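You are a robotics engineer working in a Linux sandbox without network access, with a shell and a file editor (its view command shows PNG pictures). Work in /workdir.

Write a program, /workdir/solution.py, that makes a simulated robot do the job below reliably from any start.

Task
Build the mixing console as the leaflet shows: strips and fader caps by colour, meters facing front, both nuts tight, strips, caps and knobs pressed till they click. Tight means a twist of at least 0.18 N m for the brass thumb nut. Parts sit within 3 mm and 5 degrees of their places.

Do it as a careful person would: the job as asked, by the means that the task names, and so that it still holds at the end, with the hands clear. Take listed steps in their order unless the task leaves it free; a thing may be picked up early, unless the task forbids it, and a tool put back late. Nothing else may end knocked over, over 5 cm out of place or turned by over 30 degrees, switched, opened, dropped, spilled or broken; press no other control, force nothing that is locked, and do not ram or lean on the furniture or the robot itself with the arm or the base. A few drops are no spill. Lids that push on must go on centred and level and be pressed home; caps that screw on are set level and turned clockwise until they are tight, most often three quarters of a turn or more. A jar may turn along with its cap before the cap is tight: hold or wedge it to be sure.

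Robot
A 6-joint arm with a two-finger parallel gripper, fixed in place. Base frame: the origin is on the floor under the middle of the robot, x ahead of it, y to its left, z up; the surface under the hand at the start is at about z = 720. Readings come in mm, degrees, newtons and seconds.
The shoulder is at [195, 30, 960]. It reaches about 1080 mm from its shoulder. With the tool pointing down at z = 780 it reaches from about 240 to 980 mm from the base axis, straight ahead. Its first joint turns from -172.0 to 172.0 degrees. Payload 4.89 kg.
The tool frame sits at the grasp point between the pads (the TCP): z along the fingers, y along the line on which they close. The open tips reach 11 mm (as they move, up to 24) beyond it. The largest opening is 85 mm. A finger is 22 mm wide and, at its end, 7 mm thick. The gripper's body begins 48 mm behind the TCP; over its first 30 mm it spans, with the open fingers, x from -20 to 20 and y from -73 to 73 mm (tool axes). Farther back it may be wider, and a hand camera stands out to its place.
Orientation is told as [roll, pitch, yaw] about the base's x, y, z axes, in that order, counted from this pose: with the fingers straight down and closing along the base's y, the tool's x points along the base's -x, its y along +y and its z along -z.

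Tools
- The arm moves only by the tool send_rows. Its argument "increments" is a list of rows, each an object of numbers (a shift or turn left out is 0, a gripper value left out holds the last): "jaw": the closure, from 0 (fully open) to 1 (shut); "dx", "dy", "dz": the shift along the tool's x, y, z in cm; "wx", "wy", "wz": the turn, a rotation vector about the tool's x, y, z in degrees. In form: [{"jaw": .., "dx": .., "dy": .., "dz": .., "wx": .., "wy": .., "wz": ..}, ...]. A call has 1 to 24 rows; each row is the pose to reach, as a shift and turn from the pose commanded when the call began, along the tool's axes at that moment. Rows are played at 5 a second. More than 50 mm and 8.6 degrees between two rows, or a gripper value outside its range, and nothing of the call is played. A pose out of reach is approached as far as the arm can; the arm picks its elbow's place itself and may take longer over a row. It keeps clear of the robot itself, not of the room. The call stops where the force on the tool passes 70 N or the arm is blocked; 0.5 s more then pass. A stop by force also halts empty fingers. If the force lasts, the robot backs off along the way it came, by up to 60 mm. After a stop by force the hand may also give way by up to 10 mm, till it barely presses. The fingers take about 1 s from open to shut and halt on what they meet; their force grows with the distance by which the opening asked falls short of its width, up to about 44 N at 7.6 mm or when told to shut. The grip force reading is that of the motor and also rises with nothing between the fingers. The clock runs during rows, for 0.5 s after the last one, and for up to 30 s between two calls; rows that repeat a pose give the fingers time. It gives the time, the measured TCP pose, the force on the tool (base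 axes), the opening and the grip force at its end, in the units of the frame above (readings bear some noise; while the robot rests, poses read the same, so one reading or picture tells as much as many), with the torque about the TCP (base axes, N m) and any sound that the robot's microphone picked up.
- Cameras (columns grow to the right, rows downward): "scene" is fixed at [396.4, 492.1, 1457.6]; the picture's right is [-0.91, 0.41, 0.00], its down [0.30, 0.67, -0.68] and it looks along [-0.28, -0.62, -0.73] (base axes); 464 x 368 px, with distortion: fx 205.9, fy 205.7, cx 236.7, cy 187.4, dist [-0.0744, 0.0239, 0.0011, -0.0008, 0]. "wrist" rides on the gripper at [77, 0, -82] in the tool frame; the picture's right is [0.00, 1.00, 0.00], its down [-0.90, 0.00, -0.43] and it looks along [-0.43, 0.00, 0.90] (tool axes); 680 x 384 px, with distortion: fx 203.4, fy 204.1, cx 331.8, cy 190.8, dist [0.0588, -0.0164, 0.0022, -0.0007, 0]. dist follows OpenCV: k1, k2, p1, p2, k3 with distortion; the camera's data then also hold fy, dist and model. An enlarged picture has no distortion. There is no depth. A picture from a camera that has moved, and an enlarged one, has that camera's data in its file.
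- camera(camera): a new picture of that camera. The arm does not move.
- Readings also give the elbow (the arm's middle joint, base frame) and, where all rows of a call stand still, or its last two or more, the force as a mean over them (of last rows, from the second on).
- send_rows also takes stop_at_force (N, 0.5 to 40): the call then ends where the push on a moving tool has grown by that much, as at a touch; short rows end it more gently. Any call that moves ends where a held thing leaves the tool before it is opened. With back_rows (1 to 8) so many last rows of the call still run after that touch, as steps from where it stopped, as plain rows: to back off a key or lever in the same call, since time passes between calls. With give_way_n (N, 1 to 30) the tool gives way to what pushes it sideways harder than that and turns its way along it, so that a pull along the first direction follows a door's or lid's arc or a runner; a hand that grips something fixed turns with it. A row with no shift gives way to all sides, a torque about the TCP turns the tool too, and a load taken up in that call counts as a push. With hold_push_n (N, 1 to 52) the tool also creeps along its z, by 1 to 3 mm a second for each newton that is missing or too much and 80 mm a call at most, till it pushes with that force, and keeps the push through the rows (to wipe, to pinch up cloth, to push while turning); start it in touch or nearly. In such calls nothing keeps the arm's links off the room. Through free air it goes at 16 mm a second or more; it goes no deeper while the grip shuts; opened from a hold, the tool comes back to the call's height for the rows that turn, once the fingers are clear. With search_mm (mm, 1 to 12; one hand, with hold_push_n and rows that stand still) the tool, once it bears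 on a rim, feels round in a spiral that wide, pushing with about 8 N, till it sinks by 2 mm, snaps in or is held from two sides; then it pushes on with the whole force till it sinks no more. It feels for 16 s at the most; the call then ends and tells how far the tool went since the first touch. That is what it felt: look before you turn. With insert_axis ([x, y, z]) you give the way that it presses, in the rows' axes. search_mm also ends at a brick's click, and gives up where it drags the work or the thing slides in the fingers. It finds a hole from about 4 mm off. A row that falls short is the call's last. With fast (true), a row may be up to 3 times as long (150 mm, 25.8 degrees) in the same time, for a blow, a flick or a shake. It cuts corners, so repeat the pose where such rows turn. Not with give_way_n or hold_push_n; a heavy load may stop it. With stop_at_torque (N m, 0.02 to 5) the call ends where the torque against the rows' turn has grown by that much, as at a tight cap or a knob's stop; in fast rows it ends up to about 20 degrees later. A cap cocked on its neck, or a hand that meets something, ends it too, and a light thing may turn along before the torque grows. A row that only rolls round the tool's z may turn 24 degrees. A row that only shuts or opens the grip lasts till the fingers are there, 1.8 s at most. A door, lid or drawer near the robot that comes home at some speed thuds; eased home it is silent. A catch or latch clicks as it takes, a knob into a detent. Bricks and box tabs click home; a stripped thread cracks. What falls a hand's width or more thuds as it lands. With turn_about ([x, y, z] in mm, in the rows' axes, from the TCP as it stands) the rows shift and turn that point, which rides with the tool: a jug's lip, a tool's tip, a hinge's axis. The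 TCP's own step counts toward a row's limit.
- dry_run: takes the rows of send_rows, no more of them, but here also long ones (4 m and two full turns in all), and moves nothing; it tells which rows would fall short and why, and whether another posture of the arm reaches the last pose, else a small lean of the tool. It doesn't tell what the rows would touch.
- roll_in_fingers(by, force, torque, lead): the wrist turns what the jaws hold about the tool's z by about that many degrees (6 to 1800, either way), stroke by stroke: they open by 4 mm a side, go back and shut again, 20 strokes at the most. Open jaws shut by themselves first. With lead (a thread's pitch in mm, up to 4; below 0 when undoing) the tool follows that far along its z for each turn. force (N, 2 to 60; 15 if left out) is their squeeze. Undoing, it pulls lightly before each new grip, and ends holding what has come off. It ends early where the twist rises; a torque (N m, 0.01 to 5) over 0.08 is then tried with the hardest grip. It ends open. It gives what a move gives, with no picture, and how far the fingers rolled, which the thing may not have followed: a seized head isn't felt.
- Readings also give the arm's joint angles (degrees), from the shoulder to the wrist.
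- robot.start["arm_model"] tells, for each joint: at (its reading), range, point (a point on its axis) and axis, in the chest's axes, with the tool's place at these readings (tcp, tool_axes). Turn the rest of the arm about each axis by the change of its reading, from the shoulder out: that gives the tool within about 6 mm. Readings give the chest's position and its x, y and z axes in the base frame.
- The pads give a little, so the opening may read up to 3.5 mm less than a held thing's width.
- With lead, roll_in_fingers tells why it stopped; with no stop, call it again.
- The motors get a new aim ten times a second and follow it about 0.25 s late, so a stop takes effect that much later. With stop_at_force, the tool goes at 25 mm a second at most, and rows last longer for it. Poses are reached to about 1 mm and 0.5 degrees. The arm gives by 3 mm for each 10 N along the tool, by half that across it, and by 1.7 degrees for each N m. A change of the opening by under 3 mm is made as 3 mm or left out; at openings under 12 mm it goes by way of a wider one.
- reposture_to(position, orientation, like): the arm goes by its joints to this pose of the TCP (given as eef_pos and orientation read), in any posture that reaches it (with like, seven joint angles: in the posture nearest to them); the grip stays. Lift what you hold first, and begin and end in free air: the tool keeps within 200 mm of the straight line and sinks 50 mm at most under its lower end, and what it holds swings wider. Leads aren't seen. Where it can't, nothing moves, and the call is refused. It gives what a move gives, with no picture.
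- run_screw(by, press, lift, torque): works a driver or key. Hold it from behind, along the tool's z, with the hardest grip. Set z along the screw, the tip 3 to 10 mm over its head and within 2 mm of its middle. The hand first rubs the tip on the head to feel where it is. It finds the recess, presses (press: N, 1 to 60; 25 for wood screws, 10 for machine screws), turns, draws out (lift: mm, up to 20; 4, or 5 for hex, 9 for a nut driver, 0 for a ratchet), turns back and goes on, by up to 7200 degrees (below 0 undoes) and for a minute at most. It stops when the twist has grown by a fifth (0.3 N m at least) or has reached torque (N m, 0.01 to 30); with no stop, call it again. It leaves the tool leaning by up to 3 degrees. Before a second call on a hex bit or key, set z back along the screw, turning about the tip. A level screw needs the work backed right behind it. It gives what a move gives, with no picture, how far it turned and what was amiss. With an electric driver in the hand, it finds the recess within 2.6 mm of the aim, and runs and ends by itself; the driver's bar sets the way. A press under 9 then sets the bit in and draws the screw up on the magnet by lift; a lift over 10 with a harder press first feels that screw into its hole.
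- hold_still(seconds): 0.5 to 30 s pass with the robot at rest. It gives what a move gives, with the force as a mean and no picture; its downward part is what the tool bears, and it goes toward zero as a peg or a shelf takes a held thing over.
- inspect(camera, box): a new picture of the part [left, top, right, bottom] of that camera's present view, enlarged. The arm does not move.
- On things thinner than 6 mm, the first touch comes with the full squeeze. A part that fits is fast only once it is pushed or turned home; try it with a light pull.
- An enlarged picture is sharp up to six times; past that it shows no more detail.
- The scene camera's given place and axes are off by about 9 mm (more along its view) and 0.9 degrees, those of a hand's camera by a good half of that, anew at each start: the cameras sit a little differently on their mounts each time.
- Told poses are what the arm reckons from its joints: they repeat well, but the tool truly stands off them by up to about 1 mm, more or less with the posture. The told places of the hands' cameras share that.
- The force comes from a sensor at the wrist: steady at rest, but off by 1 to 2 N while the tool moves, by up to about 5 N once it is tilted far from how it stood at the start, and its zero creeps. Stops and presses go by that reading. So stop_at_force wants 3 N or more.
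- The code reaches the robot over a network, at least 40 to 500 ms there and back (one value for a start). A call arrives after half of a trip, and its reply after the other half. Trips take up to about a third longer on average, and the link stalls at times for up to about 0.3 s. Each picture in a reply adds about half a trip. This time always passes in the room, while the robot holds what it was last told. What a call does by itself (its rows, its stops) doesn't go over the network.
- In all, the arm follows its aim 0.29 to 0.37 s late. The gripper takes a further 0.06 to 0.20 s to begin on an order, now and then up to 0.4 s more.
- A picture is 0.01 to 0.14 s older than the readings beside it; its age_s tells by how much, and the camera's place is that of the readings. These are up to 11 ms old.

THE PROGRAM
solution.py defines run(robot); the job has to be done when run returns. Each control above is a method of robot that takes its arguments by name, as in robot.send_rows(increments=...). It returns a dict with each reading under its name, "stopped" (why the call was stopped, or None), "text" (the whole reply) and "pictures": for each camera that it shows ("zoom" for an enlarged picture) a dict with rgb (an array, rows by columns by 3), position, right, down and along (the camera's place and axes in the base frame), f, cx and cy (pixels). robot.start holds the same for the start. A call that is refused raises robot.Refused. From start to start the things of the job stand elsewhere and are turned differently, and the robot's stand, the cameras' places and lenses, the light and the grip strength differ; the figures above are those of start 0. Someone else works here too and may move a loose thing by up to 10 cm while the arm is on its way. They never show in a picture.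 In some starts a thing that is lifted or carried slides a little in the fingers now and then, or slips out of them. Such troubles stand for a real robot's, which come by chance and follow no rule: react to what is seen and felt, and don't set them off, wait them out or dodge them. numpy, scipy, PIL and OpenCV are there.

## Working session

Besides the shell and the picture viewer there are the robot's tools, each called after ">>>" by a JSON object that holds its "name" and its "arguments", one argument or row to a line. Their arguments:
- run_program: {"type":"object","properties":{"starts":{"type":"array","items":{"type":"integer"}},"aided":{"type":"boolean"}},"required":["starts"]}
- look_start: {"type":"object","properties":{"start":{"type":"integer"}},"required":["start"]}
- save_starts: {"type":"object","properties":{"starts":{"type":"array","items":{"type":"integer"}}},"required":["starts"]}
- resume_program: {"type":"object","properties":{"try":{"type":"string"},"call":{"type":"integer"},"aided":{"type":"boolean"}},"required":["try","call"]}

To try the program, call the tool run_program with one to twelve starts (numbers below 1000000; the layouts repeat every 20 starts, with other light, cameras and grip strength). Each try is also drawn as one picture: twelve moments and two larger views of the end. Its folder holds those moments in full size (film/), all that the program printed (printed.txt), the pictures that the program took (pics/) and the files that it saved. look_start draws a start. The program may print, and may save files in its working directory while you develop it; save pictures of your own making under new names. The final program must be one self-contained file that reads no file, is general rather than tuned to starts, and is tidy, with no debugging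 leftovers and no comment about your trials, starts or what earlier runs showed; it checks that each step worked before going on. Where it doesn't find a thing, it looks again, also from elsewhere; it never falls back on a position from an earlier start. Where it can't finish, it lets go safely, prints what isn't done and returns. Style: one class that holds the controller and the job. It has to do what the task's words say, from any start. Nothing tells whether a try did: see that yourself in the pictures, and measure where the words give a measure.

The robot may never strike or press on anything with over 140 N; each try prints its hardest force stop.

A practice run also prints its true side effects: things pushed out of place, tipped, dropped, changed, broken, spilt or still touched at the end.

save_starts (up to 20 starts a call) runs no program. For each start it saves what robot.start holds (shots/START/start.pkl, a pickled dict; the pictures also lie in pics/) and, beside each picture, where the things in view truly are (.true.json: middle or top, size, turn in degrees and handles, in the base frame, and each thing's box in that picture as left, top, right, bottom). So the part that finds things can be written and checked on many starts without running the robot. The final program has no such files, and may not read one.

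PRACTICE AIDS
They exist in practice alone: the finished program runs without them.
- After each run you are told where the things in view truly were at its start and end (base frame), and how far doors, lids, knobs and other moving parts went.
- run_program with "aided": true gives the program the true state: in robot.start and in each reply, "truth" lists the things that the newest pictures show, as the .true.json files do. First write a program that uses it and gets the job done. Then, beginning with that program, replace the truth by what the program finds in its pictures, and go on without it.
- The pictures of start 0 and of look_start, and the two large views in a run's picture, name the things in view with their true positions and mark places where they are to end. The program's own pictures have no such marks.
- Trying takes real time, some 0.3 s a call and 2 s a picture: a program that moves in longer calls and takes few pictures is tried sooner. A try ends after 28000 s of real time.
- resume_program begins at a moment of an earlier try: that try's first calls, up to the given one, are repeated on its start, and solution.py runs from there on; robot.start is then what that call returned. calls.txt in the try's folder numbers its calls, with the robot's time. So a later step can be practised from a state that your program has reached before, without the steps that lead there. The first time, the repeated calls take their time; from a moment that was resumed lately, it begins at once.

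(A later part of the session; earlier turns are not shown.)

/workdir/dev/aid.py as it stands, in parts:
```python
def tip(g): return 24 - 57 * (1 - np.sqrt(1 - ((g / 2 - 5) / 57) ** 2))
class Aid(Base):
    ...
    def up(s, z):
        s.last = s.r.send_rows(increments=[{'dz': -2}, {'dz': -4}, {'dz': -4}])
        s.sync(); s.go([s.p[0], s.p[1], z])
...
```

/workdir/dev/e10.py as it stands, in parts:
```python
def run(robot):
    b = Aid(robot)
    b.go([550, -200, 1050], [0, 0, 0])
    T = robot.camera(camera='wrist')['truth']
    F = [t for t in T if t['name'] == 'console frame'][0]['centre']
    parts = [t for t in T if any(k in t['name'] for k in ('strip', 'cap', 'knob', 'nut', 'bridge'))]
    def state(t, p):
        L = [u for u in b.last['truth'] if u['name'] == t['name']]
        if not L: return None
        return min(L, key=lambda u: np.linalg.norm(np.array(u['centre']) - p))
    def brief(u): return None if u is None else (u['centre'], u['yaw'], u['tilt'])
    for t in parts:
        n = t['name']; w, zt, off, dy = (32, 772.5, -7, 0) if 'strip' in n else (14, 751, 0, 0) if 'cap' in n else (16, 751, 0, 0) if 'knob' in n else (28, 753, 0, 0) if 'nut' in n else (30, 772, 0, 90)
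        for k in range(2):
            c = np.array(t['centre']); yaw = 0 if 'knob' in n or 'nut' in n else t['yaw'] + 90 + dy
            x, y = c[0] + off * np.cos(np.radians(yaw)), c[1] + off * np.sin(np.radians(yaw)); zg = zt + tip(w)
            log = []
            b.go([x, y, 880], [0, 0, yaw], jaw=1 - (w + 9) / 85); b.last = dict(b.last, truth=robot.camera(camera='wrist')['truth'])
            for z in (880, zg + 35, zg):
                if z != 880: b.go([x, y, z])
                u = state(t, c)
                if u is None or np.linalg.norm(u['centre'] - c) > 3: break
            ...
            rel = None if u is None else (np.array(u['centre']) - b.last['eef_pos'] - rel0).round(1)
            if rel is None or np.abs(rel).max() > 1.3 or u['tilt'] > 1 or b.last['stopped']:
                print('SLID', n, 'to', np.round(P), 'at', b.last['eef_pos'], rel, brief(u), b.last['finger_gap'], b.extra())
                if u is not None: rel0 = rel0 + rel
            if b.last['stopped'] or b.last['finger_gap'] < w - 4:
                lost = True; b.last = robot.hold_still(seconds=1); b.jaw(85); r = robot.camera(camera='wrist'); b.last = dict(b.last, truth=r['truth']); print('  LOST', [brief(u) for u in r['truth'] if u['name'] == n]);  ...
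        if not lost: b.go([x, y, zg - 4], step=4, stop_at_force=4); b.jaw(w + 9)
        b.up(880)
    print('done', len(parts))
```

>>> {"name": "run_program", "arguments": {
  "starts": [21,22,23,24,25,26],
  "aided": true
}}

```text
start 21: the program crashed; ended at 3 s after 2 calls; force stops 0; side effects: none; picture: runs/012_start21/film.png
truly, at the start (base frame, mm): meter bridge middle [697.0, -558.0, 769.0], turned -90.0 degrees; red channel strip middle [587.0, 15.0, 770.0], turned -90.0 degrees; yellow channel strip middle [599.0, -85.0, 770.0], turned -90.0 degrees; green channel strip middle [587.0, 115.0, 770.0], turned -90.0 degrees; blue channel strip middle [599.0, -35.0, 770.0], turned -90.0 degrees; white main strip middle [587.0, 65.0, 769.0], turned -90.0 degrees; brass thumb nut middle [632.0, -495.0, 755.0], turned -90.0 degrees; brass thumb nut middle [632.0, -565.0, 755.0], turned -90.0 degrees; red fader cap middle [515.0, -555.0, 754.0], turned -102.0 degrees; yellow fader cap middle [515.0, -455.0, 754.0], turned -96.0 degrees; green fader cap middle [515.0, -655.0, 754.0], turned -90.0 degrees; blue fader cap middle [515.0, -505.0, 754.0], turned -84.0 degrees; white fader cap middle [515.0, -605.0, 754.0], turned -78.0 degrees; gain knob middle [575.0, -460.0, 755.0], turned -90.0 degrees; gain knob middle [575.0, -510.0, 755.0], turned -40.0 degrees; gain knob middle [575.0, -560.0, 755.0], turned 10.0 degrees
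truly, at the end (base frame, mm): meter bridge middle [697.0, -558.0, 769.0], turned -90.0 degrees; red channel strip middle [587.0, 15.0, 770.0], turned -90.0 degrees; yellow channel strip middle [599.0, -85.0, 770.0], turned -90.0 degrees; green channel strip middle [587.0, 115.0, 770.0], turned -90.0 degrees; blue channel strip middle [599.0, -35.0, 770.0], turned -90.0 degrees; white main strip middle [587.0, 65.0, 769.0], turned -90.0 degrees; brass thumb nut middle [632.0, -495.0, 755.0], turned -90.0 degrees; brass thumb nut middle [632.0, -565.0, 755.0], turned -90.0 degrees; red fader cap middle [515.0, -555.0, 754.0], turned -102.0 degrees; yellow fader cap middle [515.0, -455.0, 754.0], turned -96.0 degrees; green fader cap middle [515.0, -655.0, 754.0], turned -90.0 degrees; blue fader cap middle [515.0, -505.0, 754.0], turned -84.0 degrees; white fader cap middle [515.0, -605.0, 754.0], turned -78.0 degrees; gain knob middle [575.0, -460.0, 755.0], turned -90.0 degrees; gain knob middle [575.0, -510.0, 755.0], turned -40.0 degrees; gain knob middle [575.0, -560.0, 755.0], turned 10.0 degrees
Traceback (most recent call last):
  File "solution.py", line 93, in run
    F = [t for t in T if t['name'] == 'console frame'][0]['centre']
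        ~~~~~~~~~~~~~~~~~~~~~~~~~~~~~~~~~~~~~~~~~~~~~~^^^
IndexError: list index out of range

start 22: the program crashed; ended at 2 s after 2 calls; force stops 0; side effects: none; picture: runs/012_start22/film.png
truly, at the start (base frame, mm): meter bridge middle [697.0, -408.0, 769.0], turned -90.0 degrees; red channel strip middle [587.0, 165.0, 770.0], turned -90.0 degrees; yellow channel strip middle [599.0, 65.0, 770.0], turned -90.0 degrees; green channel strip middle [587.0, 265.0, 770.0], turned -90.0 degrees; blue channel strip middle [599.0, 115.0, 770.0], turned -90.0 degrees; white main strip middle [587.0, 215.0, 769.0], turned -90.0 degrees; brass thumb nut middle [632.0, -345.0, 755.0], turned -90.0 degrees; brass thumb nut middle [632.0, -415.0, 755.0], turned -90.0 degrees; red fader cap middle [515.0, -405.0, 754.0], turned -102.0 degrees; yellow fader cap middle [515.0, -305.0, 754.0], turned -96.0 degrees; green fader cap middle [515.0, -505.0, 754.0], turned -90.0 degrees; blue fader cap middle [515.0, -355.0, 754.0], turned -84.0 degrees; white fader cap middle [515.0, -455.0, 754.0], turned -78.0 degrees; gain knob middle [575.0, -310.0, 755.0], turned -90.0 degrees; gain knob middle [575.0, -360.0, 755.0], turned -40.0 degrees; gain knob middle [575.0, -410.0, 755.0], turned 10.0 degrees
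truly, at the end (base frame, mm): meter bridge middle [697.0, -408.0, 769.0], turned -90.0 degrees; red channel strip middle [587.0, 165.0, 770.0], turned -90.0 degrees; yellow channel strip middle [599.0, 65.0, 770.0], turned -90.0 degrees; green channel strip middle [587.0, 265.0, 770.0], turned -90.0 degrees; blue channel strip middle [599.0, 115.0, 770.0], turned -90.0 degrees; white main strip middle [587.0, 215.0, 769.0], turned -90.0 degrees; brass thumb nut middle [632.0, -345.0, 755.0], turned -90.0 degrees; brass thumb nut middle [632.0, -415.0, 755.0], turned -90.0 degrees; red fader cap middle [515.0, -405.0, 754.0], turned -102.0 degrees; yellow fader cap middle [515.0, -305.0, 754.0], turned -96.0 degrees; green fader cap middle [515.0, -505.0, 754.0], turned -90.0 degrees; blue fader cap middle [515.0, -355.0, 754.0], turned -84.0 degrees; white fader cap middle [515.0, -455.0, 754.0], turned -78.0 degrees; gain knob middle [575.0, -310.0, 755.0], turned -90.0 degrees; gain knob middle [575.0, -360.0, 755.0], turned -40.0 degrees; gain knob middle [575.0, -410.0, 755.0], turned 10.0 degrees
Traceback (most recent call last):
  File "solution.py", line 93, in run
    F = [t for t in T if t['name'] == 'console frame'][0]['centre']
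        ~~~~~~~~~~~~~~~~~~~~~~~~~~~~~~~~~~~~~~~~~~~~~~^^^
IndexError: list index out of range

start 23: the program crashed; ended at 2 s after 2 calls; force stops 0; side effects: none; picture: runs/012_start23/film.png
truly, at the start (base frame, mm): meter bridge middle [597.0, -508.0, 769.0], turned -90.0 degrees; red channel strip middle [487.0, 65.0, 770.0], turned -90.0 degrees; yellow channel strip middle [499.0, -35.0, 770.0], turned -90.0 degrees; green channel strip middle [487.0, 165.0, 770.0], turned -90.0 degrees; blue channel strip middle [499.0, 15.0, 770.0], turned -90.0 degrees; white main strip middle [487.0, 115.0, 769.0], turned -90.0 degrees; brass thumb nut middle [532.0, -445.0, 755.0], turned -90.0 degrees; brass thumb nut middle [532.0, -515.0, 755.0], turned -90.0 degrees; red fader cap middle [415.0, -505.0, 754.0], turned -102.0 degrees; yellow fader cap middle [415.0, -405.0, 754.0], turned -96.0 degrees; green fader cap middle [415.0, -605.0, 754.0], turned -90.0 degrees; blue fader cap middle [415.0, -455.0, 754.0], turned -84.0 degrees; white fader cap middle [415.0, -555.0, 754.0], turned -78.0 degrees; gain knob middle [475.0, -410.0, 755.0], turned -90.0 degrees; gain knob middle [475.0, -460.0, 755.0], turned -40.0 degrees; gain knob middle [475.0, -510.0, 755.0], turned 10.0 degrees
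truly, at the end (base frame, mm): meter bridge middle [597.0, -508.0, 769.0], turned -90.0 degrees; red channel strip middle [487.0, 65.0, 770.0], turned -90.0 degrees; yellow channel strip middle [499.0, -35.0, 770.0], turned -90.0 degrees; green channel strip middle [487.0, 165.0, 770.0], turned -90.0 degrees; blue channel strip middle [499.0, 15.0, 770.0], turned -90.0 degrees; white main strip middle [487.0, 115.0, 769.0], turned -90.0 degrees; brass thumb nut middle [532.0, -445.0, 755.0], turned -90.0 degrees; brass thumb nut middle [532.0, -515.0, 755.0], turned -90.0 degrees; red fader cap middle [415.0, -505.0, 754.0], turned -102.0 degrees; yellow fader cap middle [415.0, -405.0, 754.0], turned -96.0 degrees; green fader cap middle [415.0, -605.0, 754.0], turned -90.0 degrees; blue fader cap middle [415.0, -455.0, 754.0], turned -84.0 degrees; white fader cap middle [415.0, -555.0, 754.0], turned -78.0 degrees; gain knob middle [475.0, -410.0, 755.0], turned -90.0 degrees; gain knob middle [475.0, -460.0, 755.0], turned -40.0 degrees; gain knob middle [475.0, -510.0, 755.0], turned 10.0 degrees
Traceback (most recent call last):
  File "solution.py", line 93, in run
    F = [t for t in T if t['name'] == 'console frame'][0]['centre']
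        ~~~~~~~~~~~~~~~~~~~~~~~~~~~~~~~~~~~~~~~~~~~~~~^^^
IndexError: list index out of range

start 24: the program crashed; ended at 3 s after 2 calls; force stops 0; side effects: none; picture: runs/012_start24/film.png
truly, at the start (base frame, mm): meter bridge middle [647.0, -558.0, 769.0], turned -90.0 degrees; red channel strip middle [537.0, 15.0, 770.0], turned -90.0 degrees; yellow channel strip middle [549.0, -85.0, 770.0], turned -90.0 degrees; green channel strip middle [537.0, 115.0, 770.0], turned -90.0 degrees; blue channel strip middle [549.0, -35.0, 770.0], turned -90.0 degrees; white main strip middle [537.0, 65.0, 769.0], turned -90.0 degrees; brass thumb nut middle [582.0, -495.0, 755.0], turned -90.0 degrees; brass thumb nut middle [582.0, -565.0, 755.0], turned -90.0 degrees; red fader cap middle [465.0, -555.0, 754.0], turned -102.0 degrees; yellow fader cap middle [465.0, -455.0, 754.0], turned -96.0 degrees; green fader cap middle [465.0, -655.0, 754.0], turned -90.0 degrees; blue fader cap middle [465.0, -505.0, 754.0], turned -84.0 degrees; white fader cap middle [465.0, -605.0, 754.0], turned -78.0 degrees; gain knob middle [525.0, -460.0, 755.0], turned -90.0 degrees; gain knob middle [525.0, -510.0, 755.0], turned -40.0 degrees; gain knob middle [525.0, -560.0, 755.0], turned 10.0 degrees
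truly, at the end (base frame, mm): meter bridge middle [647.0, -558.0, 769.0], turned -90.0 degrees; red channel strip middle [537.0, 15.0, 770.0], turned -90.0 degrees; yellow channel strip middle [549.0, -85.0, 770.0], turned -90.0 degrees; green channel strip middle [537.0, 115.0, 770.0], turned -90.0 degrees; blue channel strip middle [549.0, -35.0, 770.0], turned -90.0 degrees; white main strip middle [537.0, 65.0, 769.0], turned -90.0 degrees; brass thumb nut middle [582.0, -495.0, 755.0], turned -90.0 degrees; brass thumb nut middle [582.0, -565.0, 755.0], turned -90.0 degrees; red fader cap middle [465.0, -555.0, 754.0], turned -102.0 degrees; yellow fader cap middle [465.0, -455.0, 754.0], turned -96.0 degrees; green fader cap middle [465.0, -655.0, 754.0], turned -90.0 degrees; blue fader cap middle [465.0, -505.0, 754.0], turned -84.0 degrees; white fader cap middle [465.0, -605.0, 754.0], turned -78.0 degrees; gain knob middle [525.0, -460.0, 755.0], turned -90.0 degrees; gain knob middle [525.0, -510.0, 755.0], turned -40.0 degrees; gain knob middle [525.0, -560.0, 755.0], turned 10.0 degrees
Traceback (most recent call last):
  File "solution.py", line 93, in run
    F = [t for t in T if t['name'] == 'console frame'][0]['centre']
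        ~~~~~~~~~~~~~~~~~~~~~~~~~~~~~~~~~~~~~~~~~~~~~~^^^
IndexError: list index out of range

start 25: the program crashed; ended at 2 s after 2 calls; force stops 0; side effects: none; picture: runs/012_start25/film.png
truly, at the start (base frame, mm): meter bridge middle [647.0, -558.0, 769.0], turned -90.0 degrees; red channel strip middle [537.0, 15.0, 770.0], turned -90.0 degrees; yellow channel strip middle [549.0, -85.0, 770.0], turned -90.0 degrees; green channel strip middle [537.0, 115.0, 770.0], turned -90.0 degrees; blue channel strip middle [549.0, -35.0, 770.0], turned -90.0 degrees; white main strip middle [537.0, 65.0, 769.0], turned -90.0 degrees; brass thumb nut middle [582.0, -495.0, 755.0], turned -90.0 degrees; brass thumb nut middle [582.0, -565.0, 755.0], turned -90.0 degrees; red fader cap middle [465.0, -555.0, 754.0], turned -102.0 degrees; yellow fader cap middle [465.0, -455.0, 754.0], turned -96.0 degrees; green fader cap middle [465.0, -655.0, 754.0], turned -90.0 degrees; blue fader cap middle [465.0, -505.0, 754.0], turned -84.0 degrees; white fader cap middle [465.0, -605.0, 754.0], turned -78.0 degrees; gain knob middle [525.0, -460.0, 755.0], turned -90.0 degrees; gain knob middle [525.0, -510.0, 755.0], turned -40.0 degrees; gain knob middle [525.0, -560.0, 755.0], turned 10.0 degrees
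truly, at the end (base frame, mm): meter bridge middle [647.0, -558.0, 769.0], turned -90.0 degrees; red channel strip middle [537.0, 15.0, 770.0], turned -90.0 degrees; yellow channel strip middle [549.0, -85.0, 770.0], turned -90.0 degrees; green channel strip middle [537.0, 115.0, 770.0], turned -90.0 degrees; blue channel strip middle [549.0, -35.0, 770.0], turned -90.0 degrees; white main strip middle [537.0, 65.0, 769.0], turned -90.0 degrees; brass thumb nut middle [582.0, -495.0, 755.0], turned -90.0 degrees; brass thumb nut middle [582.0, -565.0, 755.0], turned -90.0 degrees; red fader cap middle [465.0, -555.0, 754.0], turned -102.0 degrees; yellow fader cap middle [465.0, -455.0, 754.0], turned -96.0 degrees; green fader cap middle [465.0, -655.0, 754.0], turned -90.0 degrees; blue fader cap middle [465.0, -505.0, 754.0], turned -84.0 degrees; white fader cap middle [465.0, -605.0, 754.0], turned -78.0 degrees; gain knob middle [525.0, -460.0, 755.0], turned -90.0 degrees; gain knob middle [525.0, -510.0, 755.0], turned -40.0 degrees; gain knob middle [525.0, -560.0, 755.0], turned 10.0 degrees
Traceback (most recent call last):
  File "solution.py", line 93, in run
    F = [t for t in T if t['name'] == 'console frame'][0]['centre']
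        ~~~~~~~~~~~~~~~~~~~~~~~~~~~~~~~~~~~~~~~~~~~~~~^^^
IndexError: list index out of range

start 26: the program crashed; ended at 3 s after 2 calls; force stops 0; side effects: none; picture: runs/012_start26/film.png
truly, at the start (base frame, mm): meter bridge middle [697.0, -508.0, 769.0], turned -90.0 degrees; red channel strip middle [587.0, 65.0, 770.0], turned -90.0 degrees; yellow channel strip middle [599.0, -35.0, 770.0], turned -90.0 degrees; green channel strip middle [587.0, 165.0, 770.0], turned -90.0 degrees; blue channel strip middle [599.0, 15.0, 770.0], turned -90.0 degrees; white main strip middle [587.0, 115.0, 769.0], turned -90.0 degrees; brass thumb nut middle [632.0, -445.0, 755.0], turned -90.0 degrees; brass thumb nut middle [632.0, -515.0, 755.0], turned -90.0 degrees; red fader cap middle [515.0, -505.0, 754.0], turned -102.0 degrees; yellow fader cap middle [515.0, -405.0, 754.0], turned -96.0 degrees; green fader cap middle [515.0, -605.0, 754.0], turned -90.0 degrees; blue fader cap middle [515.0, -455.0, 754.0], turned -84.0 degrees; white fader cap middle [515.0, -555.0, 754.0], turned -78.0 degrees; gain knob middle [575.0, -410.0, 755.0], turned -90.0 degrees; gain knob middle [575.0, -460.0, 755.0], turned -40.0 degrees; gain knob middle [575.0, -510.0, 755.0], turned 10.0 degrees
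truly, at the end (base frame, mm): meter bridge middle [697.0, -508.0, 769.0], turned -90.0 degrees; red channel strip middle [587.0, 65.0, 770.0], turned -90.0 degrees; yellow channel strip middle [599.0, -35.0, 770.0], turned -90.0 degrees; green channel strip middle [587.0, 165.0, 770.0], turned -90.0 degrees; blue channel strip middle [599.0, 15.0, 770.0], turned -90.0 degrees; white main strip middle [587.0, 115.0, 769.0], turned -90.0 degrees; brass thumb nut middle [632.0, -445.0, 755.0], turned -90.0 degrees; brass thumb nut middle [632.0, -515.0, 755.0], turned -90.0 degrees; red fader cap middle [515.0, -505.0, 754.0], turned -102.0 degrees; yellow fader cap middle [515.0, -405.0, 754.0], turned -96.0 degrees; green fader cap middle [515.0, -605.0, 754.0], turned -90.0 degrees; blue fader cap middle [515.0, -455.0, 754.0], turned -84.0 degrees; white fader cap middle [515.0, -555.0, 754.0], turned -78.0 degrees; gain knob middle [575.0, -410.0, 755.0], turned -90.0 degrees; gain knob middle [575.0, -460.0, 755.0], turned -40.0 degrees; gain knob middle [575.0, -510.0, 755.0], turned 10.0 degrees
Traceback (most recent call last):
  File "solution.py", line 93, in run
    F = [t for t in T if t['name'] == 'console frame'][0]['centre']
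        ~~~~~~~~~~~~~~~~~~~~~~~~~~~~~~~~~~~~~~~~~~~~~~^^^
IndexError: list index out of range
```

```bash
cd /workdir
python3 - <<'EOF'
s=open('/workdir/dev/e10.py').read()
s=s.replace("""    T = robot.camera(camera='wrist')['truth']
    F = [t for t in T if t['name'] == 'console frame'][0]['centre']
""","""    T = robot.start['truth']
    F = np.array([t for t in T if t['name'] == 'meter bridge'][0]['centre']) + [-117, 288, 0]
""")
s=s.replace("    for t in parts:\n","    for t in parts:\n      try:\n").replace("    print('done', len(parts))","      except Exception as e: print('ERR', n, repr(e)); b.up(900)\n    print('done', len(parts))")
open('/workdir/dev/e10.py','w').write(s)
EOF
cat dev/base.py dev/aid.py dev/e10.py > solution.py; python3 -m py_compile solution.py
```

```text
(no output)
```

>>> {"name": "run_program", "arguments": {
  "starts": [21,22,23,24],
  "aided": true
}}

```text
start 21: the program ran to its end; ended at 403 s after 214 calls; force stops 0; side effects: none; picture: runs/013_start21/film.png
truly, at the start (base frame, mm): meter bridge middle [697.0, -558.0, 769.0], turned -90.0 degrees; red channel strip middle [587.0, 15.0, 770.0], turned -90.0 degrees; yellow channel strip middle [599.0, -85.0, 770.0], turned -90.0 degrees; green channel strip middle [587.0, 115.0, 770.0], turned -90.0 degrees; blue channel strip middle [599.0, -35.0, 770.0], turned -90.0 degrees; white main strip middle [587.0, 65.0, 769.0], turned -90.0 degrees; brass thumb nut middle [632.0, -495.0, 755.0], turned -90.0 degrees; brass thumb nut middle [632.0, -565.0, 755.0], turned -90.0 degrees; red fader cap middle [515.0, -555.0, 754.0], turned -102.0 degrees; yellow fader cap middle [515.0, -455.0, 754.0], turned -96.0 degrees; green fader cap middle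 [515.0, -655.0, 754.0], turned -90.0 degrees; blue fader cap middle [515.0, -505.0, 754.0], turned -84.0 degrees; white fader cap middle [515.0, -605.0, 754.0], turned -78.0 degrees; gain knob middle [575.0, -460.0, 755.0], turned -90.0 degrees; gain knob middle [575.0, -510.0, 755.0], turned -40.0 degrees; gain knob middle [575.0, -560.0, 755.0], turned 10.0 degrees
truly, at the end (base frame, mm): meter bridge middle [696.0, -558.0, 769.0], turned -90.0 degrees; red channel strip middle [560.0, 3.0, 770.0], turned -87.0 degrees; yellow channel strip middle [600.0, -85.0, 770.0], turned -90.0 degrees; blue channel strip middle [599.0, -39.0, 770.0], turned -88.0 degrees; white main strip middle [587.0, 65.0, 769.0], turned -90.0 degrees; brass thumb nut middle [632.0, -495.0, 755.0], turned -90.0 degrees; brass thumb nut middle [632.0, -565.0, 755.0], turned -90.0 degrees; red fader cap middle [515.0, -555.0, 754.0], turned -102.0 degrees; yellow fader cap middle [515.0, -455.0, 754.0], turned -96.0 degrees; green fader cap middle [515.0, -656.0, 754.0], turned -90.0 degrees; blue fader cap middle [515.0, -506.0, 754.0], turned -84.0 degrees; white fader cap middle [515.0, -605.0, 754.0], turned -78.0 degrees; gain knob middle [575.0, -460.0, 755.0], turned -90.0 degrees; gain knob middle [575.0, -510.0, 755.0], turned -42.0 degrees; gain knob middle [575.0, -560.0, 755.0], turned 10.0 degrees; gain knob middle [575.0, -610.0, 755.0], turned 60.0 degrees
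MOVED red channel strip seen at tool z 830.4285258164382 ([587.0, 15.0, 770.0], -90.0, 0) -> ([559.0, 3.0, 770.0], -88.0, 0)
SLID red channel strip to [552.   3. 880.] at [551.8, 3.5, 878.4] [  2.5   0.2 -71. ] ([560.0, 3.0, 770.0], -88.0, 0) 0.0 stopped in row 3: the held thing left the tool; the commanded pose is now the measured one
  LOST [([560.0, 3.0, 770.0], -88.0, 0)]
MOVED blue channel strip seen at tool z 880 ([599.0, -35.0, 770.0], -90.0, 0) -> ([599.0, -39.0, 770.0], -88.0, 0)
SLID red fader cap to [ 515. -555.  880.] at [515.4, -555.5, 880.0] [-0.4 -0.6  1.4] ([515.0, -556.0, 860.0], -102.0, 1) 13.9 
SLID blue fader cap to [ 515. -505.  783.] at [515.1, -505.2, 782.8] [0.  0.7 1.4] ([515.0, -505.0, 763.0], -84.0, 1) 13.9 
SLID white fader cap to [ 515. -605.  880.] at [514.7, -605.2, 879.9] [-0.1  0.1  1.4] ([515.0, -605.0, 860.0], -79.0, 1) 13.9 
done 16

start 22: the program ran to its end; ended at 309 s after 209 calls; force stops 0; side effects: none; picture: runs/013_start22/film.png
truly, at the start (base frame, mm): meter bridge middle [697.0, -408.0, 769.0], turned -90.0 degrees; red channel strip middle [587.0, 165.0, 770.0], turned -90.0 degrees; yellow channel strip middle [599.0, 65.0, 770.0], turned -90.0 degrees; green channel strip middle [587.0, 265.0, 770.0], turned -90.0 degrees; blue channel strip middle [599.0, 115.0, 770.0], turned -90.0 degrees; white main strip middle [587.0, 215.0, 769.0], turned -90.0 degrees; brass thumb nut middle [632.0, -345.0, 755.0], turned -90.0 degrees; brass thumb nut middle [632.0, -415.0, 755.0], turned -90.0 degrees; red fader cap middle [515.0, -405.0, 754.0], turned -102.0 degrees; yellow fader cap middle [515.0, -305.0, 754.0], turned -96.0 degrees; green fader cap middle [515.0, -505.0, 754.0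], turned -90.0 degrees; blue fader cap middle [515.0, -355.0, 754.0], turned -84.0 degrees; white fader cap middle [515.0, -455.0, 754.0], turned -78.0 degrees; gain knob middle [575.0, -310.0, 755.0], turned -90.0 degrees; gain knob middle [575.0, -360.0, 755.0], turned -40.0 degrees; gain knob middle [575.0, -410.0, 755.0], turned 10.0 degrees
truly, at the end (base frame, mm): meter bridge middle [695.0, -408.0, 769.0], turned -90.0 degrees; red channel strip middle [587.0, 165.0, 770.0], turned -90.0 degrees; yellow channel strip middle [599.0, 65.0, 770.0], turned -90.0 degrees; green channel strip middle [587.0, 264.0, 770.0], turned -90.0 degrees; blue channel strip middle [599.0, 115.0, 770.0], turned -90.0 degrees; white main strip middle [587.0, 214.0, 769.0], turned -90.0 degrees; brass thumb nut middle [632.0, -344.0, 755.0], turned -90.0 degrees; brass thumb nut middle [632.0, -415.0, 755.0], turned -90.0 degrees; red fader cap middle [514.0, -405.0, 754.0], turned -102.0 degrees; yellow fader cap middle [515.0, -305.0, 754.0], turned -96.0 degrees; green fader cap middle [515.0, -505.0, 754.0], turned -90.0 degrees; blue fader cap middle [514.0, -355.0, 754.0], turned -84.0 degrees; white fader cap middle [515.0, -455.0, 754.0], turned -78.0 degrees; gain knob middle [575.0, -310.0, 755.0], turned -90.0 degrees; gain knob middle [575.0, -360.0, 755.0], turned -41.0 degrees; gain knob middle [575.0, -410.0, 755.0], turned 12.0 degrees
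SLID meter bridge to [ 697. -408.  880.] at [696.6, -407.5, 879.6] [-2.  -0.2  0.4] ([695.0, -408.0, 854.0], -90.0, 0) 30.1 
SLID yellow fader cap to [ 515. -305.  783.] at [515.3, -305.4, 782.4] [ 0.2 -0.3  1.4] ([515.0, -305.0, 763.0], -96.0, 1) 14.1 
done 16

start 23: the program ran to its end; ended at 327 s after 209 calls; force stops 0; side effects: none; picture: runs/013_start23/film.png
truly, at the start (base frame, mm): meter bridge middle [597.0, -508.0, 769.0], turned -90.0 degrees; red channel strip middle [487.0, 65.0, 770.0], turned -90.0 degrees; yellow channel strip middle [499.0, -35.0, 770.0], turned -90.0 degrees; green channel strip middle [487.0, 165.0, 770.0], turned -90.0 degrees; blue channel strip middle [499.0, 15.0, 770.0], turned -90.0 degrees; white main strip middle [487.0, 115.0, 769.0], turned -90.0 degrees; brass thumb nut middle [532.0, -445.0, 755.0], turned -90.0 degrees; brass thumb nut middle [532.0, -515.0, 755.0], turned -90.0 degrees; red fader cap middle [415.0, -505.0, 754.0], turned -102.0 degrees; yellow fader cap middle [415.0, -405.0, 754.0], turned -96.0 degrees; green fader cap middle [415.0, -605.0, 754.0], turned -90.0 degrees; blue fader cap middle [415.0, -455.0, 754.0], turned -84.0 degrees; white fader cap middle [415.0, -555.0, 754.0], turned -78.0 degrees; gain knob middle [475.0, -410.0, 755.0], turned -90.0 degrees; gain knob middle [475.0, -460.0, 755.0], turned -40.0 degrees; gain knob middle [475.0, -510.0, 755.0], turned 10.0 degrees
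truly, at the end (base frame, mm): meter bridge middle [596.0, -508.0, 769.0], turned -90.0 degrees; brass thumb nut middle [532.0, -445.0, 755.0], turned -90.0 degrees; brass thumb nut middle [532.0, -515.0, 755.0], turned -90.0 degrees; red fader cap middle [415.0, -506.0, 754.0], turned -102.0 degrees; yellow fader cap middle [415.0, -405.0, 754.0], turned -96.0 degrees; green fader cap middle [415.0, -605.0, 754.0], turned -90.0 degrees; blue fader cap middle [415.0, -456.0, 754.0], turned -84.0 degrees; white fader cap middle [415.0, -555.0, 754.0], turned -78.0 degrees; gain knob middle [475.0, -410.0, 755.0], turned -90.0 degrees; gain knob middle [475.0, -461.0, 755.0], turned -42.0 degrees; gain knob middle [475.0, -510.0, 755.0], turned 11.0 degrees; gain knob middle [475.0, -560.0, 755.0], turned 60.0 degrees; badge press plunger middle [670.0, -740.0, 857.0], slid to -0.0 (shut 0.0, open 31.0); console frame middle [480.0, -220.0, 778.0], turned -90.0 degrees; green kit board middle [510.0, -220.0, 734.0], turned -90.0 degrees; badge die slide middle [659.0, -740.0, 742.0], slid to 0.0 (shut 0.0, open 100.0)
truly, parts that move: badge press plunger slides from 0 (shut) to 31 (open) mm: -0 at the start, -0 to -0 on the way, -0 at the end; badge die slide slides from 0 (shut) to 100 (open) mm: 0 at the start, 0 to 0 on the way, 0 at the end
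SLID gain knob to [ 475. -460.  880.] at [475.3, -460.1, 879.9] [ 0.  -0.4  1.6] ([475.0, -460.0, 862.0], -42.0, 1) 15.7 
SLID gain knob to [ 475. -510.  880.] at [474.6, -510.1, 879.8] [-0.5 -0.2  1.4] ([474.0, -510.0, 861.0], 11.0, 1) 15.7 
done 16

start 24: the program ran to its end; ended at 306 s after 209 calls; force stops 2, the hardest at 70 N; side effects: none; picture: runs/013_start24/film.png
truly, at the start (base frame, mm): meter bridge middle [647.0, -558.0, 769.0], turned -90.0 degrees; red channel strip middle [537.0, 15.0, 770.0], turned -90.0 degrees; yellow channel strip middle [549.0, -85.0, 770.0], turned -90.0 degrees; green channel strip middle [537.0, 115.0, 770.0], turned -90.0 degrees; blue channel strip middle [549.0, -35.0, 770.0], turned -90.0 degrees; white main strip middle [537.0, 65.0, 769.0], turned -90.0 degrees; brass thumb nut middle [582.0, -495.0, 755.0], turned -90.0 degrees; brass thumb nut middle [582.0, -565.0, 755.0], turned -90.0 degrees; red fader cap middle [465.0, -555.0, 754.0], turned -102.0 degrees; yellow fader cap middle [465.0, -455.0, 754.0], turned -96.0 degrees; green fader cap middle [465.0, -655.0, 754.0], turned -90.0 degrees; blue fader cap middle [465.0, -505.0, 754.0], turned -84.0 degrees; white fader cap middle [465.0, -605.0, 754.0], turned -78.0 degrees; gain knob middle [525.0, -460.0, 755.0], turned -90.0 degrees; gain knob middle [525.0, -510.0, 755.0], turned -40.0 degrees; gain knob middle [525.0, -560.0, 755.0], turned 10.0 degrees
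truly, at the end (base frame, mm): meter bridge middle [646.0, -558.0, 769.0], turned -90.0 degrees; red channel strip middle [539.0, 14.0, 770.0], turned -89.0 degrees; yellow channel strip middle [549.0, -85.0, 770.0], turned -90.0 degrees; green channel strip middle [538.0, 115.0, 770.0], turned -90.0 degrees; blue channel strip middle [520.0, -29.0, 770.0], turned -90.0 degrees; white main strip middle [537.0, 65.0, 769.0], turned -90.0 degrees; brass thumb nut middle [582.0, -495.0, 755.0], turned -90.0 degrees; brass thumb nut middle [582.0, -564.0, 755.0], turned -90.0 degrees; red fader cap middle [465.0, -555.0, 754.0], turned -102.0 degrees; yellow fader cap middle [465.0, -454.0, 754.0], turned -96.0 degrees; green fader cap middle [465.0, -655.0, 754.0], turned -90.0 degrees; blue fader cap middle [464.0, -505.0, 754.0], turned -84.0 degrees; white fader cap middle [465.0, -605.0, 754.0], turned -78.0 degrees; gain knob middle [525.0, -460.0, 755.0], turned -90.0 degrees; gain knob middle [525.0, -510.0, 755.0], turned -42.0 degrees; gain knob middle [525.0, -560.0, 755.0], turned 12.0 degrees
SLID meter bridge to [ 647. -558.  880.] at [646.3, -558.5, 879.4] [-1.7  0.1 -0.1] ([645.0, -559.0, 853.0], -90.0, 0) 30.1 
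SLID red channel strip to [530.  15. 880.] at [529.9, 15.0, 879.7] [  1.9  -0.9 -84.1] ([539.0, 14.0, 770.0], -89.0, 0) 0.0 stopped in row 3: the held thing left the tool; the commanded pose is now the measured one
  LOST [([539.0, 14.0, 770.0], -89.0, 0)]
MOVED blue channel strip seen at tool z 830.4285258164382 ([549.0, -35.0, 770.0], -90.0, 0) -> ([520.0, -29.0, 770.0], -90.0, 0)
SLID blue channel strip to [513. -29. 880.] at [513.6, -29.4, 881.9] [  0.1  -0.2 -79.3] ([520.0, -29.0, 770.0], -90.0, 0) 0.0 stops so far: 2, the hardest at 70 N
  LOST [([520.0, -29.0, 770.0], -90.0, 0)]
SLID gain knob to [ 525. -460.  783.] at [524.7, -459.7, 782.5] [-0.1  0.8  1.4] ([525.0, -459.0, 764.0], -90.0, 1) 16.1 stops so far: 2, the hardest at 70 N
done 16
```

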